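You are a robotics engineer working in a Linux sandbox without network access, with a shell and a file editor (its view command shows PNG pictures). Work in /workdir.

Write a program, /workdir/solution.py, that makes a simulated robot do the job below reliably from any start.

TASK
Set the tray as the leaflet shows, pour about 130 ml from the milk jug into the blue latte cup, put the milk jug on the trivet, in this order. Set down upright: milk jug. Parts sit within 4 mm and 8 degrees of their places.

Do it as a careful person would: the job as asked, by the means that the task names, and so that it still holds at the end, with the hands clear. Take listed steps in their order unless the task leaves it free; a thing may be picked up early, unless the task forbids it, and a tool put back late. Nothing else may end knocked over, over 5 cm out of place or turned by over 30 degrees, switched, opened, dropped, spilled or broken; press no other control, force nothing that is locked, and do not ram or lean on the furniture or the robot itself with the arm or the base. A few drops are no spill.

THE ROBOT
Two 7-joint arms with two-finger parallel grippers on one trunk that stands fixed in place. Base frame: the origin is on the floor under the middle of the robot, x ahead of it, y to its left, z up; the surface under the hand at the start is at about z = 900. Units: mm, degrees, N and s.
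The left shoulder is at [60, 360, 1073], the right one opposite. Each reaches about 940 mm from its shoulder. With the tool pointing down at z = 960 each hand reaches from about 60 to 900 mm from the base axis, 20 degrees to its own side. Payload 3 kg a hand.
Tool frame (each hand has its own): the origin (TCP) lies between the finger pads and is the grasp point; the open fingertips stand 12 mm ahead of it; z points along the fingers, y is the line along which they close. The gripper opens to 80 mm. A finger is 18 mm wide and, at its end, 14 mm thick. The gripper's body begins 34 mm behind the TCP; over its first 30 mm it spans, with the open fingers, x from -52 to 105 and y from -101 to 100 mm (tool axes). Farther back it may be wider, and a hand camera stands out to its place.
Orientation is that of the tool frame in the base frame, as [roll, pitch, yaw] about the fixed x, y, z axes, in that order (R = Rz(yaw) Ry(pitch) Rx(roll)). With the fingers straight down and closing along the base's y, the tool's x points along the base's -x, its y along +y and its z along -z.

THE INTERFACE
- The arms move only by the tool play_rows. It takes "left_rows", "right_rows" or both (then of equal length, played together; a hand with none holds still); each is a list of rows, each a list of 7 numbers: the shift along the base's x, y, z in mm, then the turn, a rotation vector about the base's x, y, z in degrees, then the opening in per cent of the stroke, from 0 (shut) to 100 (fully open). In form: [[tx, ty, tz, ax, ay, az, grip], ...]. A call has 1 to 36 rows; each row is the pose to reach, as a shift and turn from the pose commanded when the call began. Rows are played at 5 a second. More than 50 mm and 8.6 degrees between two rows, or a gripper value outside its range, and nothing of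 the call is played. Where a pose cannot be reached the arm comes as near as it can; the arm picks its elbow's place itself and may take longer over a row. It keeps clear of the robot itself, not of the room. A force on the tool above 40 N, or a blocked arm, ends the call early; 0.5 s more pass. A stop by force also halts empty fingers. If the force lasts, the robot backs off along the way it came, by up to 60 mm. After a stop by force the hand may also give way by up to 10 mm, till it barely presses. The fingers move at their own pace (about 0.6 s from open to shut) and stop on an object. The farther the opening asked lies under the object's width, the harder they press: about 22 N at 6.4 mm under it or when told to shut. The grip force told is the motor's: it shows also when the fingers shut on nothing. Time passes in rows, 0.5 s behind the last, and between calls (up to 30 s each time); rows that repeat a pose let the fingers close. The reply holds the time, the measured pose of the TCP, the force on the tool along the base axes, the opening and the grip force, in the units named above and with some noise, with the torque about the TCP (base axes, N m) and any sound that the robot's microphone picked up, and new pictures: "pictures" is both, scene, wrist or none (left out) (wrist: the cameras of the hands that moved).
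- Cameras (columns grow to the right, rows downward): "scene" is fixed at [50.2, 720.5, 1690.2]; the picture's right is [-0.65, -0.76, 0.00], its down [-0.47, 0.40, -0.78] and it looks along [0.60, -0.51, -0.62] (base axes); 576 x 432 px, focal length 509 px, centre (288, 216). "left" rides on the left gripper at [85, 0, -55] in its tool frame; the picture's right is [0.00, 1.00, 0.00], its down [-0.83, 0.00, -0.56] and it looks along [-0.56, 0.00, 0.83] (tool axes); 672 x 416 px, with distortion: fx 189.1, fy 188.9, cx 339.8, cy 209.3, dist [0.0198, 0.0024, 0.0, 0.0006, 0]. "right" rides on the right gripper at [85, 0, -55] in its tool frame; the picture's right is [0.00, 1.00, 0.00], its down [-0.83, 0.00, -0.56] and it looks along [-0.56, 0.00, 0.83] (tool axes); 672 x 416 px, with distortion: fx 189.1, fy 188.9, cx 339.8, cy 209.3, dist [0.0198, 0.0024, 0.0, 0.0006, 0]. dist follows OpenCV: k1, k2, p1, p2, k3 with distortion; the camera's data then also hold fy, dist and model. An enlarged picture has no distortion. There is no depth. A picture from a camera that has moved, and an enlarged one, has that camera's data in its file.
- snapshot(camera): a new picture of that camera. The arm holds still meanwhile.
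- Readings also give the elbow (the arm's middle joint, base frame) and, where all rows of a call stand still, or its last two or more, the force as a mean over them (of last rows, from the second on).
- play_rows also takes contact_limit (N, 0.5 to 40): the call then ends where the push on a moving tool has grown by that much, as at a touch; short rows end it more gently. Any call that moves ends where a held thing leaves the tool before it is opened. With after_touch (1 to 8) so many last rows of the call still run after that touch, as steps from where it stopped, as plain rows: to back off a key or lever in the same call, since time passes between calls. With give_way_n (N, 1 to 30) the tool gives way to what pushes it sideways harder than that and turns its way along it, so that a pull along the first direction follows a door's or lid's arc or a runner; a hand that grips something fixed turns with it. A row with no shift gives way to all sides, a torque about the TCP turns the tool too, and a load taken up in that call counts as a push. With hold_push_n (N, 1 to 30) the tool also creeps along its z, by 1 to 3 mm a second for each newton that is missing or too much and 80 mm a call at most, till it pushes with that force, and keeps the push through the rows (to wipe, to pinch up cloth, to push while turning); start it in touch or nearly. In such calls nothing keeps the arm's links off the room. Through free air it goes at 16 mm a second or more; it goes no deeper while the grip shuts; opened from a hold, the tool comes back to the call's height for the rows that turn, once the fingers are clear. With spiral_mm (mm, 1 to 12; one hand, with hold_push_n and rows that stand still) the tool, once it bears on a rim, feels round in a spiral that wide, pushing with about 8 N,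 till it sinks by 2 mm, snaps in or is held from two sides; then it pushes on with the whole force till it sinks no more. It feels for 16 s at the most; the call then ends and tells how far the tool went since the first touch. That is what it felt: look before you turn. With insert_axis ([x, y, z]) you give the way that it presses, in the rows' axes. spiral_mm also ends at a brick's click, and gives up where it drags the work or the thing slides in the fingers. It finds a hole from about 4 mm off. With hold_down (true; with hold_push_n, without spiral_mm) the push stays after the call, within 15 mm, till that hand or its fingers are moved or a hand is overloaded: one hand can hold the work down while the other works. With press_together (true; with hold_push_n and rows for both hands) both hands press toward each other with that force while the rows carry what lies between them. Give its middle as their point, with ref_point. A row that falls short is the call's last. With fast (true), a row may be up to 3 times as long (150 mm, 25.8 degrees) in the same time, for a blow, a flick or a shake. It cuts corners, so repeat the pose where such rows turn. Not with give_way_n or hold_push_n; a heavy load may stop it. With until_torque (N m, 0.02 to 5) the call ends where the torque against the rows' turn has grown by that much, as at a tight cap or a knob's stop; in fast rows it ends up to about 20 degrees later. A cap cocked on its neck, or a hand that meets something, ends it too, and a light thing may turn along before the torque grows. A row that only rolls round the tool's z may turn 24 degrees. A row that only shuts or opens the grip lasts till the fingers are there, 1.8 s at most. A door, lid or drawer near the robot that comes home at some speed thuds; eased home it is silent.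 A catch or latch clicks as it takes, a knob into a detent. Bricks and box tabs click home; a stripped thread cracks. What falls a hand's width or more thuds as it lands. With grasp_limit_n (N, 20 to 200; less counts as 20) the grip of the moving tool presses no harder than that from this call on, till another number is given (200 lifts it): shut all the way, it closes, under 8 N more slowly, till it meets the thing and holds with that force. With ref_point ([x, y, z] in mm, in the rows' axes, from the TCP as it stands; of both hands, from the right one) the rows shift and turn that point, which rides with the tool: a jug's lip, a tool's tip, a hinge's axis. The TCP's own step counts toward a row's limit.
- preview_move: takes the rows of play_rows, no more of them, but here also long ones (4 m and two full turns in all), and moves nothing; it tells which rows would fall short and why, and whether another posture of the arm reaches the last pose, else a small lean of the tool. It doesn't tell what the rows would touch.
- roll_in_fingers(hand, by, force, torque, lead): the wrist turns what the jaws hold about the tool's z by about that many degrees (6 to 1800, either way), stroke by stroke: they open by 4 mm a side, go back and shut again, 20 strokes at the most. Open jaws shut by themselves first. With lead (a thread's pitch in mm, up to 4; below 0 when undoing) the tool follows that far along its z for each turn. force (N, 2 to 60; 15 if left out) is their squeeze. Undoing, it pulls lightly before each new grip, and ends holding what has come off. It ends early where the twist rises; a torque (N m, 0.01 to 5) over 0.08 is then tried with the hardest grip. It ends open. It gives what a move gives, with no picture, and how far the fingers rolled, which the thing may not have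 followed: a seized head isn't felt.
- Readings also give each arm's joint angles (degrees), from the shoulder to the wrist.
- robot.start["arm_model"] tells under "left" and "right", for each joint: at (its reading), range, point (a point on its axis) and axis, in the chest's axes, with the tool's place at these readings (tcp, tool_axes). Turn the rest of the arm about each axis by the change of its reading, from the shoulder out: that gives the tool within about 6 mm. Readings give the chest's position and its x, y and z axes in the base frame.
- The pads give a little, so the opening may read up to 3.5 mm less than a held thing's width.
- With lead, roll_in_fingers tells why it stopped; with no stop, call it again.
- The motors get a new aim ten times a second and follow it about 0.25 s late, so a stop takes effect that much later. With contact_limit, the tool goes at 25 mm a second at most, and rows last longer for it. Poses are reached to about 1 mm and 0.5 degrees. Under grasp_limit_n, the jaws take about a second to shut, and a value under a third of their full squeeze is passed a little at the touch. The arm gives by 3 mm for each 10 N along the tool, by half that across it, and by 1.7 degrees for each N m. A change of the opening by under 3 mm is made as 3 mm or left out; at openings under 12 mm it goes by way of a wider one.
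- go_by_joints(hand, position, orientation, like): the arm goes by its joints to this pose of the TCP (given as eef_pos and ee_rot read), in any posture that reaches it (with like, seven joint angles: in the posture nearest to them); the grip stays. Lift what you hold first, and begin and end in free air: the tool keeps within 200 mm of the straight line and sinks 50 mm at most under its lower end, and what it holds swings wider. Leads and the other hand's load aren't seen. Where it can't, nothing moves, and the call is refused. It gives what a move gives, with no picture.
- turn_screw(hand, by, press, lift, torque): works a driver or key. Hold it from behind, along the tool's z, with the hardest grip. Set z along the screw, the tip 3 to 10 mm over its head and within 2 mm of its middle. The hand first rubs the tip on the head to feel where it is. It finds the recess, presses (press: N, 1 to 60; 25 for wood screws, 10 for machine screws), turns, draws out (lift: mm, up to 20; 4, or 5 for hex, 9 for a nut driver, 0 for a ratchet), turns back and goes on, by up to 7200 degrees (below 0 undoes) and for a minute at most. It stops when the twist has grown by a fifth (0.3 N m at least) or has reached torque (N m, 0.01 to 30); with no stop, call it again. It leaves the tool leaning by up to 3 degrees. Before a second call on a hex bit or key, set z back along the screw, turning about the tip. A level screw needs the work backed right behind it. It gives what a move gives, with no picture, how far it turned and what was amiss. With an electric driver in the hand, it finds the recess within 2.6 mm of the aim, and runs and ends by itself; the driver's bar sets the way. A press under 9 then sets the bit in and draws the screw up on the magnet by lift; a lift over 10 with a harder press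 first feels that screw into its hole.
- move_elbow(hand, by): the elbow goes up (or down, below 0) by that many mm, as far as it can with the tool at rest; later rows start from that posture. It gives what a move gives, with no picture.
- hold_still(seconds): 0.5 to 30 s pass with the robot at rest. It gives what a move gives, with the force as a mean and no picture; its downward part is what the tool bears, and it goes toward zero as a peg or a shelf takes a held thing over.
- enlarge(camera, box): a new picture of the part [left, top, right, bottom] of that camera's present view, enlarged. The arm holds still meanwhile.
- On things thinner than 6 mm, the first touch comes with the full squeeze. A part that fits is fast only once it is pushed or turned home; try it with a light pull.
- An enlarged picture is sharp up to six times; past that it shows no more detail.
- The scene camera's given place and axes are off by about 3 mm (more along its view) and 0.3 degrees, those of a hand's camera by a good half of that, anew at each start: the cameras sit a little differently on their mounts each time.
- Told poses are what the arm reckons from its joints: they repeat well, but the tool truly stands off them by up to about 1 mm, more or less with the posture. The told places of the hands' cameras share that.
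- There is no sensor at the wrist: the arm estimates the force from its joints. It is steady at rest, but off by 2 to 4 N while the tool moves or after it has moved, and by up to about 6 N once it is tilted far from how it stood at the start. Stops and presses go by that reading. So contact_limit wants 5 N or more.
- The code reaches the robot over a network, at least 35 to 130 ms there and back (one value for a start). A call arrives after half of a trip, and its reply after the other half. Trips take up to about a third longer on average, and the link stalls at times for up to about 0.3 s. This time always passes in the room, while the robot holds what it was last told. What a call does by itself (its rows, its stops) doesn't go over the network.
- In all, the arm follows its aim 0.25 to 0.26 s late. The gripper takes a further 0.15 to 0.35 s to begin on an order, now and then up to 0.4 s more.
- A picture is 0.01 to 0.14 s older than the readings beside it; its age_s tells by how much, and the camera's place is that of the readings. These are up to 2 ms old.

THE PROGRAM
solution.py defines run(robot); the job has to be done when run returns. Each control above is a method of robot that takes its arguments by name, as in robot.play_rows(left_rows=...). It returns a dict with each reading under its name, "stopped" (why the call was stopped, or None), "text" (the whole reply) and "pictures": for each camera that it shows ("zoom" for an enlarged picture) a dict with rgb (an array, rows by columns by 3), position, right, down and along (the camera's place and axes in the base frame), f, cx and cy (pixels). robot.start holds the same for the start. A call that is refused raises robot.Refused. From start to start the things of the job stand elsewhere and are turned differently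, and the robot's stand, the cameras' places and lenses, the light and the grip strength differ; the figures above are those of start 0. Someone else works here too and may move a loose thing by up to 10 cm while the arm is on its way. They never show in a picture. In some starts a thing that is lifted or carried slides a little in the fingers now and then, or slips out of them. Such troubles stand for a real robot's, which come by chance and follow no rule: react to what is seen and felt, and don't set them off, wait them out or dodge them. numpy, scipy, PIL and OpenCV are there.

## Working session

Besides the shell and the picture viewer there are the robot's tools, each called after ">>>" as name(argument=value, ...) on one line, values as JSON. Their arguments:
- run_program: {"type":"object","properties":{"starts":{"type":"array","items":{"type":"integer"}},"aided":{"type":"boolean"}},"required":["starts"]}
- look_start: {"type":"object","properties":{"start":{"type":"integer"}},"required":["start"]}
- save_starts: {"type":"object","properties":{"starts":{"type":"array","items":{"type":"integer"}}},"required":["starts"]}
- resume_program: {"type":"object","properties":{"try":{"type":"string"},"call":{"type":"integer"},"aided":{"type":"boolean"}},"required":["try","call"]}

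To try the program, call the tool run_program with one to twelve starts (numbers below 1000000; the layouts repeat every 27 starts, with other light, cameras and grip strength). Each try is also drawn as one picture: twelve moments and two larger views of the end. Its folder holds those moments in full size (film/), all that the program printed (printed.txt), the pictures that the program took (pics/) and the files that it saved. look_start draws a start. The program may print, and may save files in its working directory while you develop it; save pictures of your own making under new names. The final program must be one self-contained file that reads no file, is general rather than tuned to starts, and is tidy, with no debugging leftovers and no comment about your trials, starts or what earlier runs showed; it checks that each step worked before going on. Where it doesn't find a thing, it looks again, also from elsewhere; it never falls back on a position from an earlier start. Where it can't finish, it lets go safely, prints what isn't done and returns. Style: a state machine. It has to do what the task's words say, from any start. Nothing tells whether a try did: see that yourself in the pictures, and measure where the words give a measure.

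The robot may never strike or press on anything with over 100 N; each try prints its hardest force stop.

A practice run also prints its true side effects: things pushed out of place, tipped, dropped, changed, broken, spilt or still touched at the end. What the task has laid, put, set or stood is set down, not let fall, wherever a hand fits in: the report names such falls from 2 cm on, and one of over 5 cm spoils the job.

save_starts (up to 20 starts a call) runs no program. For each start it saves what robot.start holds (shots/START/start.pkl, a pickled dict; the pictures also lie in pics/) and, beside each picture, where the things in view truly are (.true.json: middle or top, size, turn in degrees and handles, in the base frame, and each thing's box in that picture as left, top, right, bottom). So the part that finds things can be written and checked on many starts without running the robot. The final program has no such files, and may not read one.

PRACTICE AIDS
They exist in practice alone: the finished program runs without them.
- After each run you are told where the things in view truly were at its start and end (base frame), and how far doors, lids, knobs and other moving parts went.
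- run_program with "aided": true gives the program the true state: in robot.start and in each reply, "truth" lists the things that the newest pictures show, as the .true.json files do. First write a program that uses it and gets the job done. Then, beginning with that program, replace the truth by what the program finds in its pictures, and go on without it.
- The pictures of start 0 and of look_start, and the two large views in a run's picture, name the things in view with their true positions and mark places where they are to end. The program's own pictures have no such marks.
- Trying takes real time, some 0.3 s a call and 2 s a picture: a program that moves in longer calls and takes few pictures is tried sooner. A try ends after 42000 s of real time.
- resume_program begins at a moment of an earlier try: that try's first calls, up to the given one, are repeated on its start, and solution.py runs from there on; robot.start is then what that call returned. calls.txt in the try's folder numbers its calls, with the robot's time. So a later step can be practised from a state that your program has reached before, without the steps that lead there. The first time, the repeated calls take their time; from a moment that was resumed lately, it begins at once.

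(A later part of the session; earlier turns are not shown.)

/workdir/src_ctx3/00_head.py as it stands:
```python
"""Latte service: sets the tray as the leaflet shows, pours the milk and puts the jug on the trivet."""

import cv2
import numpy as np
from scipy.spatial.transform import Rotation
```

View /workdir/tmp/a.png

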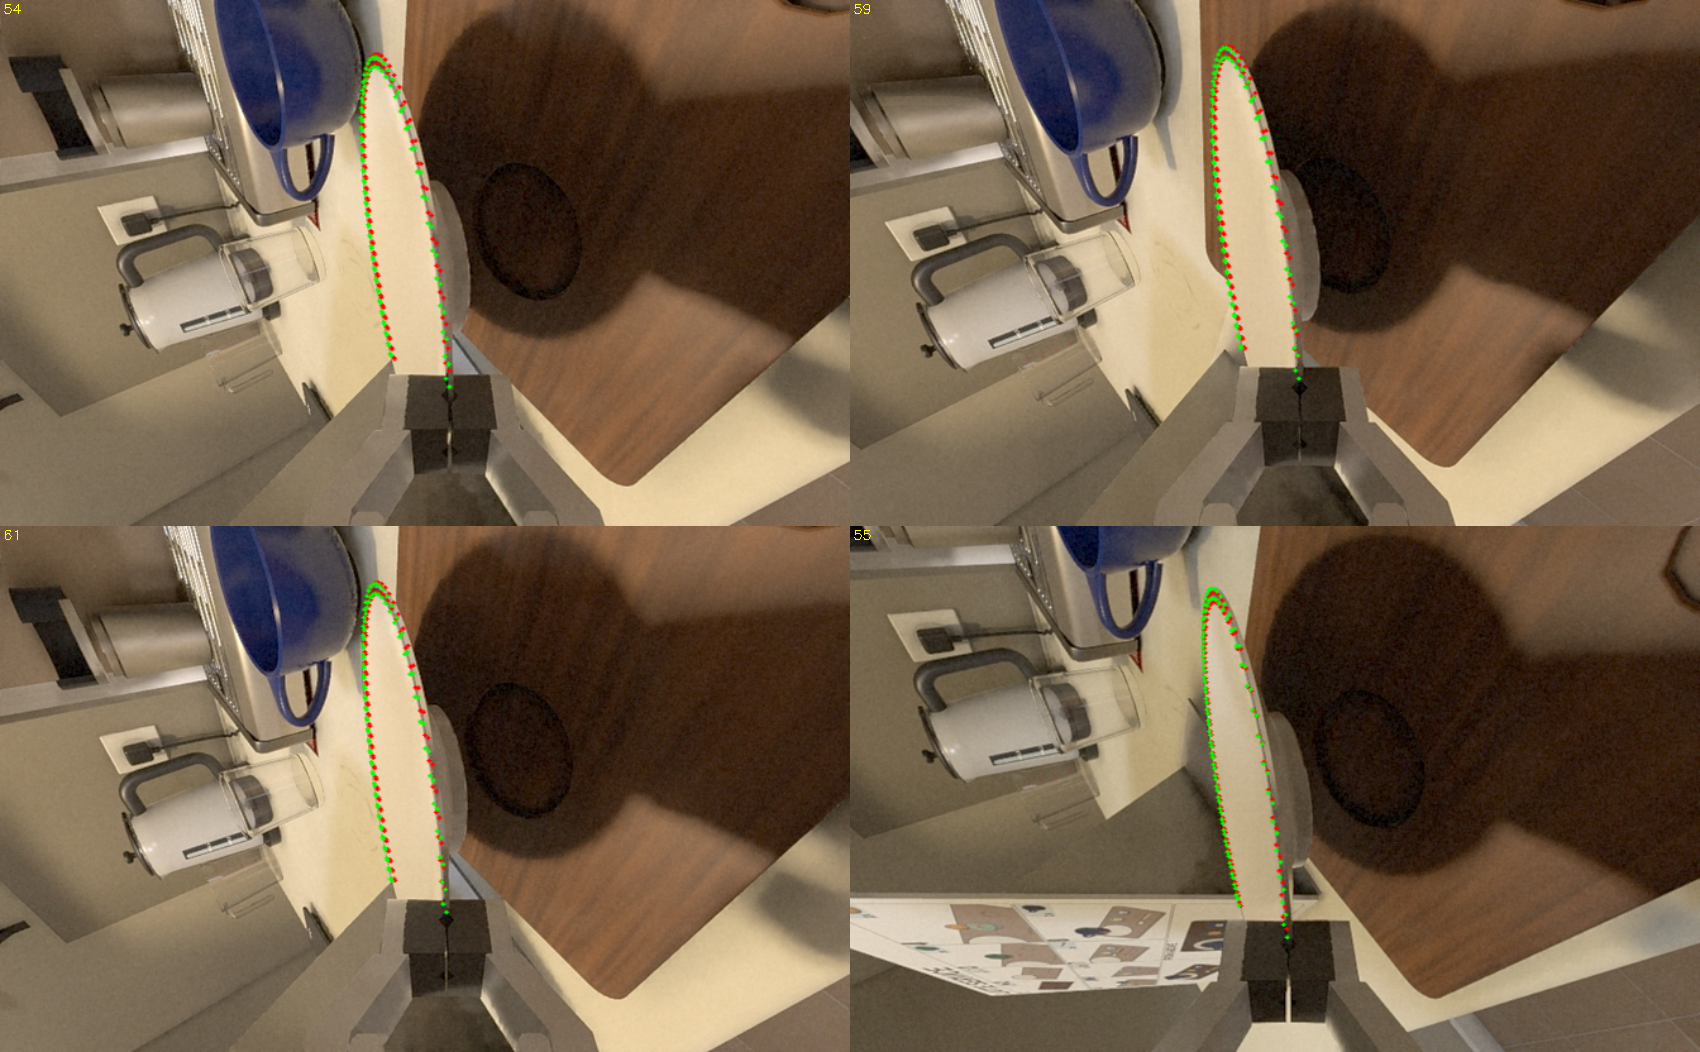

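```bash
cd /workdir; wc -l src/*.py; cat dev/build.sh; cat src/00_head.py src/10_geometry.py
```

```text
    9 src/00_head.py
  207 src/10_geometry.py
  268 src/20_arm.py
  126 src/30_things.py
  115 src/40_views.py
  224 src/50_fit.py
   64 src/55_looks.py
  152 src/60_scout.py
  420 src/70_errands.py
  132 src/80_pour.py
  174 src/90_service.py
 1891 total
#!/bin/bash
# build.sh [extra files] -> solution.py
cd /workdir; python3 - "$@" <<'P'
import sys,glob
fs=sorted(glob.glob('src/*.py'))+['dev/'+a for a in sys.argv[1:]]
open('solution.py','w').write('\n\n\n'.join(open(f).read().strip('\n') for f in fs)+'\n')
P
python3 -m py_compile solution.py
"""Latte service: sets the tray as the leaflet shows, pours the milk and puts the jug on the trivet."""

from collections import namedtuple

import cv2
import numpy as np
from scipy.spatial.transform import Rotation


# ---------------------------------------------------------------- geometry

UP = np.array([0.0, 0.0, 1.0])
DOWN = np.diag([-1.0, 1.0, -1.0])


def vec(*values):
    return np.array(values if len(values) > 1 else values[0], float)


def squared(v):
    return np.einsum("...i,...i", v, v)


def length(v):
    return np.sqrt(squared(v))


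def unit(v):
    return v / np.maximum(length(v), 1e-9)[..., None]


def wrapped(angle, period=360.0):
    return (angle + period / 2) % period - period / 2


def bearing(v):
    return np.degrees(np.arctan2(v[..., 1], v[..., 0]))


def frame(position=(0, 0, 0), axes=np.eye(3)):
    """Poses are 4 x 4 matrices; all helpers also take stacks of them."""
    position = np.asarray(position, float)
    pose = np.zeros(np.broadcast_shapes(position.shape[:-1], axes.shape[:-2]) + (4, 4))
    pose[..., :3, :3], pose[..., :3, 3], pose[..., 3, 3] = axes, position, 1.0
    return pose


def shift(x=0.0, y=0.0, z=0.0):
    return frame(np.stack(np.broadcast_arrays(x, y, z), -1))


def turn(rotation_vector):
    v = np.array(rotation_vector, float)
    axes = Rotation.from_rotvec(v.reshape(-1, 3), degrees=True).as_matrix()
    return frame(axes=axes.reshape(v.shape + (3,)))


def rx(angle):
    return turn(np.multiply.outer(angle, (1, 0, 0)))


def ry(angle):
    return turn(np.multiply.outer(angle, (0, 1, 0)))


def rz(angle):
    return turn(np.multiply.outer(angle, (0, 0, 1)))


def about(point, motion):
    """The motion, made about that point instead of the origin."""
    return frame(point) @ motion @ frame(-np.asarray(point, float))


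def place_of(pose):
    return pose[..., :3, 3]


def yaw_of(pose):
    return bearing(pose[..., :3, 0])


def tilt_of(pose):
    return np.degrees(np.arccos(np.clip(pose[..., 2, 2], -1, 1)))


def inverse(pose):
    return np.linalg.inv(pose)


def apply(pose, points):
    return points @ np.swapaxes(pose[..., :3, :3], -1, -2) + pose[..., None, :3, 3]


def at(pose, x=0.0, y=0.0, z=0.0):
    return place_of(pose @ shift(x, y, z))


def turn_between(a, b):
    """The rotation vector, in base axes, that takes the axes of a to those of b."""
    change = b[..., :3, :3] @ np.swapaxes(a[..., :3, :3], -1, -2)
    return Rotation.from_matrix(change.reshape(-1, 3, 3)).as_rotvec(degrees=True).reshape(change.shape[:-1])


def near(a, b, millimetres, degrees):
    return length(place_of(a) - place_of(b)) <= millimetres and length(turn_between(a, b)) <= degrees


def lean_and_spin(pose):
    """Splits a pose's rotation into turn(lean) @ rz(spin)."""
    lean = unit(np.cross(UP, pose[..., :3, 2])) * tilt_of(pose)[..., None]
    return lean, yaw_of(turn(-lean) @ pose)


def upright(pose):
    return frame(place_of(pose)) @ rz(lean_and_spin(pose)[1])


def glide(a, b, count, long_way=False):
    """Poses on the way from a to b. Lean and spin blend apart, so what is upright stays so."""
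    (lean_a, spin_a), (lean_b, spin_b) = lean_and_spin(a), lean_and_spin(b)
    spin = wrapped(spin_b - spin_a)
    if long_way:
        spin = spin - 360 * np.sign(spin)
    part = np.arange(1, count + 1) / count

    def blend(first, last):
        return first[..., None, :] + (last - first)[..., None, :] * part[:, None]

    return (frame(blend(place_of(a), place_of(b))) @ turn(blend(lean_a, lean_b))
            @ rz(np.asarray(spin_a)[..., None] + np.asarray(spin)[..., None] * part))


def grid(*choices):
    """Every combination of the choices, as one flat array for each."""
    return [g.ravel().astype(float) for g in np.meshgrid(*choices, indexing="ij")]


def cheapest(costs, count):
    """The indices of the lowest finite costs."""
    order = np.argsort(costs)[:count]
    return order[np.isfinite(costs[order])]


def square(middle, half):
    """The corners of a level square."""
    return middle + np.stack(grid((-half, half), (-half, half), (0,)), -1)


def hand_axes(heading=0.0, tilt=0.0, roll=0.0):
    """Fingers down, then leant toward the heading; at roll 0 the camera trails the fingers."""
    return rz(heading) @ ry(-np.asarray(tilt)) @ frame(axes=DOWN) @ rz(roll)


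class Solid:
    """A box or a cylinder that the hands keep clear of, by a margin."""

    def __init__(self, pose, half, is_round, margin=0.0):
        self.pose, self.half, self.is_round, self.margin = pose, vec(half), is_round, margin

    def placed(self, pose, margin=0.0):
        return Solid(pose @ self.pose, self.half, self.is_round, self.margin + margin)

    def gap(self, points):
        local = (points - place_of(self.pose)) @ self.pose[:3, :3]
        x, y, z = np.moveaxis(np.abs(local) - self.half, -1, 0)
        if self.is_round:
            x, y = np.hypot(local[..., 0], local[..., 1]) - self.half[0], np.minimum(z, 0)
        outside = np.sqrt(np.maximum(x, 0) ** 2 + np.maximum(y, 0) ** 2 + np.maximum(z, 0) ** 2)
        return outside + np.minimum(np.maximum(np.maximum(x, y), z), 0) - self.margin

    def blocks(self, eye, points):
        """Whether the solid stands between the eye and each point."""
        start = (eye - place_of(self.pose)) @ self.pose[:3, :3]
        ray = (points - eye) @ self.pose[:3, :3] + 1e-9
        crossings = np.stack([(-self.half - start) / ray, (self.half - start) / ray])
        enter, leave = crossings.min(0).max(-1), crossings.max(0).min(-1)
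        if self.is_round:
            flat = (ray[..., :2] ** 2).sum(-1)
            nearest = -ray[..., :2] @ start[:2] / flat
            chord = np.sqrt(np.maximum(nearest ** 2 + (self.half[0] ** 2 - start[:2] @ start[:2]) / flat, 0))
            enter, leave = np.maximum(enter, nearest - chord), np.minimum(leave, nearest + chord)
        return np.maximum(enter, 0) < np.minimum(leave, 0.995)

    def skin(self, spacing=24.0):
        """Points spread over the surface."""
        steps = [np.linspace(-h, h, int(2 * h / spacing) + 2) for h in self.half]
        if self.is_round:
            angle, z = grid(np.linspace(0, 2 * np.pi, int(7 * self.half[0] / spacing) + 6), steps[2])
            points = np.stack([self.half[0] * np.cos(angle), self.half[0] * np.sin(angle), z], -1)
        else:
            points = np.stack(grid(*steps), -1)
            points = points[(np.abs(points) > self.half - 1e-6).any(1)]
        return apply(self.pose, points)


def box(x, y, z, margin=0.0):
    span = vec(x, y, z)
    return Solid(frame(span.mean(1)), np.abs(span[:, 1] - span[:, 0]) / 2, False, margin)


def disc(radius, z, margin=0.0):
    return Solid(shift(z=np.mean(z)), (radius, radius, (z[1] - z[0]) / 2), True, margin)


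def rod(a, b, radius, margin=0.0):
    a, b = vec(a), vec(b)
    along = unit(b - a)
    lean = unit(np.cross(UP, along)) * np.degrees(np.arccos(along[2]))
    return Solid(frame((a + b) / 2) @ turn(lean), (radius, radius, length(b - a) / 2), True, margin)


def clearance(solids, points, radius=0.0):
    """The least gap between the solids and each set of points (or of balls with that radius)."""
    gaps = [(solid.gap(points) - radius).min(-1) for solid in solids]
    return np.min(gaps, 0) if gaps else np.full(points.shape[:-2], np.inf)
```

```bash
cd /workdir; cat src/20_arm.py
```

```text
# ---------------------------------------------------------------- arms

FULL_OPENING = 80.0
FINGERTIP = 12.5
PAD_MIDDLE = 4.0
EMPTY = frame(axes=DOWN)
HAND_BODY = np.concatenate([solid.skin() for solid in (
    box((-20, 20), (-101, 101), (-34, -56)),
    box((-30, 30), (-101, 101), (-56, -112)),
    box((-52, -30), (-18, 18), (-45, -80)),
    box((30, 105), (-18, 18), (-45, -80)),
    disc(50, (-230, -112)),
    box((-25, 25), (-95, -50), (-115, -160)))])
LINK_RADIUS = 66.0
READY_JOINTS = (0, -20, 0, 108, 0, 88, 0)


class Trouble(Exception):
    """A step did not go as it should."""


class Lost(Trouble):
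    """A thing is not where it was."""

    def __init__(self, name):
        super().__init__(f"the {name} is not where it was")
        self.name = name


class Stopped(Trouble):
    """The robot cut a move short."""


def hand_skin(opening):
    """Points on the hand, in the tool frame."""
    x, side, z = grid((-9, 9), (-1, 1), (FINGERTIP, -4.5, -22))
    inner = np.stack([x, side * opening / 2, z], -1)
    outer = np.stack([x, side * (opening / 2 + np.where(z < -10, 25, 14)), z], -1)
    return np.concatenate([inner, outer, HAND_BODY])


def crowding(solids, points, radius=0.0):
    """Grows as a way passes a solid closer than its ends do, and is infinite if it runs into one."""
    cost = 0.0
    for solid in solids:
        if solid.gap(points.mean(1)).min() > length(np.ptp(points[0], axis=0)) + radius:
            continue
        gaps = solid.gap(points).min(1) - radius
        ends = min(gaps[0], gaps[-1]) - 1.5
        if gaps.min() < min(0, ends):
            return np.inf
        cost += 0.05 * max(0, min(15, ends) - gaps.min())
    return cost


class Kinematics:
    """Foretells the joint angles along a path: the arm moves its joints as little as it can."""

    def __init__(self, start, side):
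        model = start["arm_model"][side]
        chest = frame(start["chest position"], vec(start["chest axes"]).T)
        self.zero, self.limits = vec(model["at"]), vec(model["range"]).T
        self.points = apply(chest, vec(model["point"]))
        self.axes = unit(vec(model["axis"]) @ chest[:3, :3].T)
        self.tool = chest @ frame(model["tcp"], vec(model["tool_axes"]).T)
        self.cross = np.cross(np.eye(3), self.axes[:, None, :])

    def forward(self, joints):
        """The tool poses, and the points and axes of the joints, for a stack of joint angles."""
        angle = np.radians(joints - self.zero)[..., None, None]
        turns = np.eye(3) + np.sin(angle) * self.cross + (1 - np.cos(angle)) * (self.cross @ self.cross)
        points, axes = np.empty((2, len(joints), 7, 3))
        rotation, offset = np.eye(3), np.zeros(3)
        for i in range(7):
            points[:, i], axes[:, i] = rotation @ self.points[i] + offset, rotation @ self.axes[i]
            rotation = rotation @ turns[:, i]
            offset = points[:, i] - rotation @ self.points[i]
        return frame(offset, rotation) @ self.tool, points, axes

    def track(self, joints, paths):
        """The joint angles along each path, and how much the worst posture on it strains the arm."""
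        joints = np.array(np.broadcast_to(joints, (len(paths), 7)))
        history, strain = [], np.zeros(len(paths))
        for goal in np.swapaxes(paths, 0, 1):
            for _ in range(3):
                pose, points, axes = self.forward(joints)
                twist = np.cross(pose[:, :3, :3], goal[:, :3, :3], axis=1).sum(2) / 2
                error = np.concatenate([(place_of(goal) - place_of(pose)) / 300, twist], 1)
                rates = np.concatenate([np.cross(axes, place_of(pose)[:, None] - points) / 300, axes], 2)
                pull = np.linalg.solve(np.swapaxes(rates, 1, 2) @ rates + 1e-3 * np.eye(6), error[..., None])
                joints = joints + np.clip(np.degrees(rates @ pull)[..., 0], -25, 25)
            history.append(joints)
            strain = np.maximum(strain, self.strain(joints) + np.where(length(error) > 0.006, np.inf, 0))
        return np.stack(history, 1), strain

    def strain(self, joints):
        """Grows toward a joint's limit, a stretched elbow and a straight wrist."""
        low, high = self.limits
        room = np.concatenate([joints - low - 5, high - joints - 5, 2 * (joints[:, [3]] - 38), joints[:, [5]] - 12], 1)
        return np.where(room.min(1) < 0, np.inf, (np.maximum(1 - room / 25, 0) ** 2).sum(1))

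    def rate(self, joints, goals, in_hand=EMPTY):
        """What it costs to bring the tool from these joint angles to each goal, and the joint angles there."""
        joints = np.broadcast_to(joints, (len(goals), 7))
        starts = self.forward(joints)[0]
        costs, ends = [], []
        for long_way in (False, True):
            paths = glide(starts @ in_hand, goals @ in_hand, 14, long_way) @ inverse(in_hand)[..., None, :, :]
            history, strain = self.track(joints, paths)
            costs.append(strain + np.abs(history[:, -1] - joints).max(1) / 600)
            ends.append(history[:, -1])
        return np.min(costs, 0), np.array(ends)[np.argmin(costs, 0), np.arange(len(goals))]

    def links(self, joints):
        """The middles of balls that cover the forearm and the wrist."""
        points = self.forward(joints)[1]
        part = np.linspace(0, 1, 6)[:, None]
        return points[:, [3]] * (1 - part) + points[:, [4]] * part


class Stance:
    """An arm's posture and load, as they are or as they would be."""

    def __init__(self, kinematics, joints, pose, opening, held=None, in_hand=EMPTY):
        self.kinematics, self.joints, self.pose, self.in_hand = kinematics, joints, pose, in_hand
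        load = [apply(in_hand, solid.skin(16)) for solid in SHAPES.get(held, ())]
        self.skin = np.concatenate([hand_skin(opening)] + load)

    def along(self, path):
        """The joint angles along a path, and the strain on it."""
        history, strain = self.kinematics.track(self.joints, np.array(path)[None])
        return history[0], strain[0]

    def crowding(self, path, history, solids):
        links = self.kinematics.links(np.concatenate([[self.joints], history]))
        return (crowding(solids, links, LINK_RADIUS)
                + crowding(solids, apply(np.concatenate([[self.pose], path]), self.skin)))

    def route(self, goal, solids):
        """A low, free way to the goal: up or back, across and down. None if there is none."""
        a, b = self.pose @ self.in_hand, goal @ self.in_hand
        rise, back_a, back_b = grid((0, 15, 30, 55, 95, 150, 230, 320), (0, 100, 220), (0, 100, 220))
        height = min(a[2, 3], b[2, 3]) + rise

        def corner(end, back):
            inward = unit(self.kinematics.points[0, :2] - end[:2, 3])
            return shift(back * inward[0], back * inward[1], np.maximum(height - end[2, 3], 0)) @ end

        first, second = corner(a, back_a), corner(b, back_b)
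        paths = np.concatenate([np.concatenate(
            [glide(a, first, 6), glide(first, second, 24, long_way), glide(second, b, 6)], 1)
            for long_way in (False, True)]) @ inverse(self.in_hand)
        history, strain = self.kinematics.track(self.joints, paths)
        detour = np.tile(rise / 1000 + (back_a + back_b) / 1500, 2)
        costs = strain + detour + np.abs(history[:, -1] - self.joints).max(1) / 600
        best, least = None, np.inf
        for i in np.argsort(costs):
            if costs[i] >= least:
                break
            cost = costs[i] + self.crowding(paths[i], history[i], solids)
            if cost < least:
                best, least = paths[i], cost
        return best


class Link:
    """Calls the robot and keeps its newest readings."""

    def __init__(self, robot):
        self.robot, self.readings = robot, dict(robot.start)

    def call(self, name, **arguments):
        try:
            reply = getattr(self.robot, name)(**arguments)
        except self.robot.Refused as refusal:
            raise Trouble(f"{name} was refused: {refusal}") from None
        self.readings.update(reply)
        return reply


class Arm:
    def __init__(self, link, side):
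        self.link, self.side = link, side
        self.kinematics = Kinematics(link.readings, side)
        self.asked_opening = min(self.opening, FULL_OPENING)
        self.held, self.in_hand, self.home = None, EMPTY, self.pose
        self.camera = Camera(self, link.readings["pictures"][side])

    def reading(self, name):
        return self.link.readings[f"{self.side}_{name}"]

    @property
    def pose(self):
        axes = Rotation.from_euler("xyz", self.reading("ee_rot"), degrees=True).as_matrix()
        return frame(self.reading("eef_pos"), axes)

    @property
    def joints(self):
        return vec(self.reading("joint angles"))

    @property
    def opening(self):
        return self.reading("opening")

    @property
    def stance(self):
        opening = max(self.asked_opening if not self.held else 0, self.opening)
        return Stance(self.kinematics, self.joints, self.pose, opening, self.held, self.in_hand)

    def solids(self):
        """This arm as an obstacle to the other."""
        pose, points, _ = self.kinematics.forward(self.joints[None])
        elbow, wrist = points[0, 3], points[0, 4]
        hand = box((-55, 105), (-101, 101), (-260, FINGERTIP))
        return [hand.placed(pose[0], 25), rod(elbow, wrist + 60 * unit(wrist - elbow), 80, 25),
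                rod(points[0, 0], elbow, 80, 25)]

    def play(self, poses, **options):
        """Plays one call. Returns why it was stopped, if it was."""
        now = self.pose
        grip = np.full((len(poses), 1), 100 * self.asked_opening / FULL_OPENING)
        rows = np.concatenate([place_of(poses) - place_of(now), turn_between(now, poses), grip], 1)
        return self.link.call("play_rows", **{f"{self.side}_rows": rows.round(3).tolist()}, **options)["stopped"]

    def set_opening(self, opening, rows=2):
        self.asked_opening = float(np.clip(opening, 0, FULL_OPENING))
        self.play(np.array([self.pose] * rows))

    def follow(self, path, pace=1.0, touch=None):
        """Moves the tool along the poses, easing in and out. Returns whether it ended at a touch."""
        path = np.concatenate([[self.pose], np.reshape(path, (-1, 4, 4))])
        steps, turns = np.diff(place_of(path), axis=0), turn_between(path[:-1], path[1:])
        rows = np.maximum(np.maximum(length(steps) / 36, length(turns) / 6.2) / pace, 1e-6)
        clock = np.concatenate([[0], np.cumsum(rows)])
        calls = int(np.ceil(clock[-1] / 34))
        count = int(np.ceil(clock[-1] / calls))
        part = np.arange(1, count + 1) / count
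        if touch is None:
            part = 0.4 * part + 0.6 * part ** 2 * (3 - 2 * part)
        for call in range(calls):
            index = np.interp((call + part) * clock[-1] / calls, clock, np.arange(len(path)))
            before = np.minimum(index.astype(int), len(steps) - 1)
            share = (index - before)[:, None]
            poses = frame(place_of(path[before]) + share * steps[before],
                          (turn(share * turns[before]) @ path[before])[:, :3, :3])
            stopped = self.play(poses, **({"contact_limit": touch} if touch else {}))
            if stopped and touch:
                return True
            if stopped:
                raise Stopped(f"the {self.side} arm was stopped: {stopped}")
            if not near(self.pose, poses[-1], 8, 4):
                raise Trouble(f"the {self.side} arm fell short")
        return False

    def settle_at(self, pose, pace=0.5):
        """Goes to a near pose, and once more if it stands off."""
        self.follow(pose, pace)
        if not near(self.pose, pose, 0.6, 1):
            self.follow(pose, pace)

    def raise_elbow(self):
        self.link.call("move_elbow", hand=self.side, by=250)

    def relax(self):
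        """Brings the arm back to its easiest posture, with the tool where it is."""
        if np.abs(self.joints - READY_JOINTS).max() > 20:
            self.link.call("go_by_joints", hand=self.side, position=self.reading("eef_pos"),
                           orientation=self.reading("ee_rot"), like=list(READY_JOINTS))
```

```bash
cd /workdir; cat src/30_things.py src/40_views.py
```

```text
# ---------------------------------------------------------------- the things

TRAY, TRIVET, MACHINE = "serving board", "trivet", "espresso machine"
SAUCER, CUP, JUG, SPOON = "latte saucer", "blue latte cup", "milk jug", "latte spoon"
BISCUIT_DISH, BISCUIT, SUGAR_DISH, SUGAR = "biscuit dish", "almond biscuit", "sugar dish", "sugar lump"

COUNTER_TOP = 900.0
BOARD_TOP = COUNTER_TOP + 9.5
WORKTOP = box((-2000, 2000), (-2000, 2000), (0, BOARD_TOP))

# A thing's frame has its origin under the middle of its foot, z up and x toward its handle.
SHAPES = {
    TRAY: [box((-165, 165), (-95, 95), (0, 16), 0.5)],
    TRIVET: [disc(56, (0, 8), 1)],
    SAUCER: [disc(70, (15, 21), 3), disc(50, (7, 15), 3), disc(30, (0, 7), 3)],
    BISCUIT_DISH: [disc(29, (11, 22), 0.5), disc(23, (0, 11), 0.5)],
    SUGAR_DISH: [disc(24, (10, 19), 0.5), disc(18, (0, 10), 0.5)],
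    BISCUIT: [disc(16.5, (0, 19), 3)],
    SUGAR: [box((-8, 8), (-8, 8), (0, 16), 3)],
    SPOON: [box((-60, 60), (-11, 11), (0, 8), 4)],
    CUP: [disc(50, (25, 65), 3), disc(40, (0, 25), 3), box((45, 85), (-6, 6), (15, 60), 3)],
    JUG: [disc(44, (0, 70), 3), disc(42, (70, 110), 3),
          box((41, 77), (-9, 9), (28, 104), 4), box((-58, -35), (-12, 12), (90, 110), 5)],
}

# Measured from the spot under the machine's power button: its body, its drip tray, its filter handle,
# the things along the wall, and the room that the leaflet leans in.
FURNITURE = [
    box((-18, 400), (-178, 92), (0, 560), 15),
    box((-57, 0), (-178, 92), (0, 61), 8),
    rod((-105, -65, 193), (0, -94, 208), 14, 20),
    box((85, 400), (-900, -178), (0, 150), 10),
    box((0, 330), (70, 600), (-200, 0)).placed(shift(x=-400) @ ry(-54), 8),
    box((-210, 400), (70, 600), (0, 268), 8),
]
# Till the machine is found, the hands stay high and near the robot.
UNSEEN = [box((730, 2000), (-2000, 2000), (0, 1500)), box((300, 2000), (-2000, 2000), (0, COUNTER_TOP + 280))]

# The leaflet's steps and then the jug: what each goes on, its place there, and the turn after which it looks the same.
PLACES = {
    SAUCER: (TRAY, shift(-78, 0, 11), 0),
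    BISCUIT_DISH: (TRAY, shift(48, 34, 11), 0),
    BISCUIT: (BISCUIT_DISH, shift(z=8), 0),
    SUGAR_DISH: (TRAY, shift(122, 34, 11), 0),
    SUGAR: (SUGAR_DISH, shift(z=8), 90),
    SPOON: (TRAY, shift(80, -52, 11), 360),
    CUP: (SAUCER, shift(z=8) @ rz(180), 360),
    JUG: (TRIVET, shift(z=8), 0),
}
PARKING = {"left": shift(330, 400, 1270) @ EMPTY, "right": shift(330, -400, 1270) @ EMPTY}


class Room:
    """Where the things are believed to be, and the ways between them."""

    def __init__(self, arms):
        self.arms, self.poses, self.machine = arms, {}, None

    def other(self, arm):
        return self.arms[arm is self.arms[0]]

    def holder(self, name):
        return next((arm for arm in self.arms if arm.held == name), None)

    def pose(self, name):
        arm = self.holder(name)
        return arm.pose @ arm.in_hand if arm else self.poses[name]

    def goal(self, name):
        base, place, _ = PLACES[name]
        return frame(place_of(self.poses[base])) @ rz(yaw_of(self.poses[TRAY])) @ place

    def offset(self, name):
        """How far a thing is from its place: sideways and upward in mm, turned and tilted in degrees."""
        pose, period = inverse(self.goal(name)) @ self.pose(name), PLACES[name][2]
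        middle = at(pose, *LOOKS[name].middle) - LOOKS[name].middle
        turned = abs(wrapped(lean_and_spin(pose)[1], period)) if period else 0.0
        return vec(length(middle[:2]), abs(middle[2]), turned, tilt_of(pose))

    def riders(self, name):
        """What stands in its place on the thing, or on that in turn."""
        parts = [part for part, (base, _, _) in PLACES.items() if base == name and {base, part} <= set(self.poses)
                 and not self.holder(part) and self.offset(part)[0] < 12]
        return parts + [rider for part in parts for rider in self.riders(part)]

    def note(self, name, pose):
        """Takes in a sighting. What stands on the thing has moved with it."""
        if name in self.poses:
            old = self.poses[name]
            motion = pose @ inverse(old) if name == TRAY else frame(place_of(pose) - place_of(old))
            for part in self.riders(name):
                self.poses[part] = motion @ self.poses[part]
        self.poses[name] = pose
        arm = self.holder(name)
        if arm:
            arm.in_hand = inverse(arm.pose) @ pose

    def top(self, name):
        return place_of(self.pose(name))[2] + max(place_of(solid.pose)[2] + solid.half[2] for solid in SHAPES[name])

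    def things(self, without=()):
        return [solid.placed(self.pose(name)) for name in self.poses if name not in without for solid in SHAPES[name]]

    def furniture(self):
        return UNSEEN if self.machine is None else [solid.placed(self.machine) for solid in FURNITURE]

    def solids(self, without=()):
        return [WORKTOP] + self.furniture() + self.things(without)

    def obstacles(self, arm):
        return self.solids([arm.held]) + self.other(arm).solids()

    def move(self, arm, goals, pace=1.0):
        """Moves the tool to the first of the goals that has a free way. Returns whether one had."""
        for goal in goals:
            way = arm.stance.route(goal, self.obstacles(arm))
            if way is not None:
                arm.follow(way, pace)
                return True
        return False

    def park(self, arm):
        if not near(arm.pose, PARKING[arm.side], 10, 5):
            if not self.move(arm, [PARKING[arm.side]]):
                raise Trouble(f"the {arm.side} arm has no way out")
            arm.relax()
# ---------------------------------------------------------------- pictures

def camera_pose(picture):
    return frame(picture["position"], vec(picture["right"], picture["down"], picture["along"]).T)


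def hand_solids(opening):
    """What of a hand can hide things from its own camera, in the tool frame."""
    solids = [box((-25, 25), (-101, 101), (-34, -56))]
    for side in (-1, 1):
        inner = side * (opening / 2 - 1)
        solids += [box((-10, 10), (inner, inner + side * 16), (-5, FINGERTIP + 1)),
                   box((-12, 12), (inner, inner + side * 28), (-34, -5))]
    return solids


class View:
    """An enlarged picture from a hand's camera."""

    def __init__(self, picture, tool, opening, offset, white):
        self.rgb = np.asarray(picture["rgb"], np.float32) / np.float32(white)
        self.camera = frame(tool[:3, :3] @ offset) @ camera_pose(picture)
        self.eye = place_of(self.camera)
        self.focal, self.middle = picture["f"], vec(picture["cx"], picture["cy"]) - 0.5
        self.tool = tool
        self.blinds = [solid.placed(tool) for solid in hand_solids(opening)]
        self.blurred = {}

    def project(self, points):
        local = (points - self.eye) @ self.camera[:3, :3]
        return self.middle + self.focal * local[..., :2] / np.maximum(local[..., 2:], 1)

    def scale(self, points):
        """Pixels to the millimetre at the points."""
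        return self.focal / np.maximum((points - self.eye) @ self.camera[:3, 2], 1)

    def shows(self, points, solids=()):
        """Which of the points lie in the picture with nothing in front of them."""
        pixels = self.project(points)
        seen = ((pixels > 2) & (pixels < vec(self.rgb.shape[1::-1]) - 3)).all(-1)
        for solid in [*self.blinds, *solids]:
            seen &= ~solid.blocks(self.eye, points)
        return seen

    def colours(self, pixels, blur=1.0):
        blur = 2 ** (round(2 * np.log2(max(blur, 0.7))) / 2)
        if blur not in self.blurred:
            self.blurred[blur] = cv2.GaussianBlur(self.rgb, (0, 0), blur)
        count = pixels.size // 2
        where = np.resize(pixels.astype(np.float32), (count // 1024 + 1, 1024, 2))
        found = cv2.remap(self.blurred[blur], where, None, cv2.INTER_LINEAR, borderMode=cv2.BORDER_REPLICATE)
        return found.reshape(-1, 3)[:count].reshape(pixels.shape[:-1] + (3,))


class Camera:
    """The camera on one hand."""

    def __init__(self, arm, picture):
        self.arm = arm
        self.mount = inverse(arm.pose) @ camera_pose(picture)
        self.focal, self.middle = picture["f"], vec(picture["cx"], picture["cy"])
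        self.bulge = picture.get("dist", [0])[0]
        self.size = vec(np.shape(picture["rgb"])[1::-1])
        self.offset, self.white = np.zeros(3), np.ones(3)

    def pixels(self, points):
        local = apply(inverse(self.arm.pose @ self.mount), points)
        slopes = local[:, :2] / np.maximum(local[:, 2:], 1)
        return self.middle + self.focal * slopes * (1 + self.bulge * length(slopes)[:, None] ** 2)

    def faces(self, points):
        pixels = self.pixels(points)
        return (pixels.max(0) > 0).all() and (pixels.min(0) < self.size).all()

    def view(self, points):
        """A new picture, enlarged so that the points just fit in."""
        pixels = self.pixels(points)
        low, high = np.clip(pixels.min(0), 0, self.size), np.clip(pixels.max(0), 0, self.size)
        half = self.size / 2 * np.clip(((high - low) / self.size).max(), 1 / 6, 1)
        centre = np.clip((low + high) / 2, half, self.size - half)
        corners = np.concatenate([centre - half, centre + half]).round().astype(int)
        picture = self.arm.link.call("enlarge", camera=self.arm.side, box=corners.tolist())["pictures"]["zoom"]
        return View(picture, self.arm.pose, self.arm.opening, self.offset, self.white)

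    def calibrate(self, area, counter):
        """Takes the pale counter for white, and learns from the open fingers where the camera truly sits."""
        view = self.view(area)
        colours = view.colours(view.project(counter[view.shows(counter)]))
        self.white = self.white * np.median(colours[colours.sum(1) > np.percentile(colours.sum(1), 55)], 0)
        view = self.view(apply(self.arm.pose, np.stack(grid((-12, 12), (-68, 68), (-12, 18)), -1)))
        view.blinds = []
        starts = view.tool @ shift(*grid(*[(-3, 0, 3)] * 3))
        fingers = fit(OPEN_FINGERS, starts, [view], 1.5, vec(4, 4, 4, 0.01, 0.01, 0.01), drift=0)[0]
        if fingers.share > 0.5:
            self.offset = self.offset - place_of(inverse(view.tool) @ fingers.pose)

    def stands(self, eye, points, solids):
        """Free tool poses, the easiest first, with the camera near the eye and the points clear of the fingers."""
        spin, heading, tilt, back, rise = grid(range(0, 360, 30), range(0, 360, 60), (0, 15, 30), (0, 70, 150), (0, 60))
        keep = (tilt > 0) | (heading == 0)
        inward = unit((self.arm.kinematics.points[0] - eye) * (1, 1, 0))
        axes = hand_axes(heading, tilt, spin + heading)[keep]
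        eyes = eye + back[keep, None] * inward + rise[keep, None] * UP
        tools = frame(eyes) @ axes @ frame(-place_of(self.mount))
        rays = (points - eyes[:, None]) @ axes[:, :3, :3]
        ahead = np.degrees(np.arctan2(-rays[..., 0], rays[..., 2]))
        aside = np.degrees(np.arcsin(unit(rays)[..., 1]))
        outside = np.maximum(np.maximum(-8 - ahead, ahead - 45), np.abs(aside) - 45).max(1)
        cost = np.maximum(outside, -6) / 12 + (back / 200 + rise / 200 + tilt / 150)[keep]
        best = np.argsort(cost)[:240]
        best = best[clearance(solids, apply(tools[best], hand_skin(FULL_OPENING))) > 8][:90]
        if len(best) == 0:
            return []
        cost = cost[best] + self.arm.kinematics.rate(self.arm.joints, tools[best])[0]
        return [tools[best[i]] for i in np.argsort(cost) if np.isfinite(cost[i])]
```

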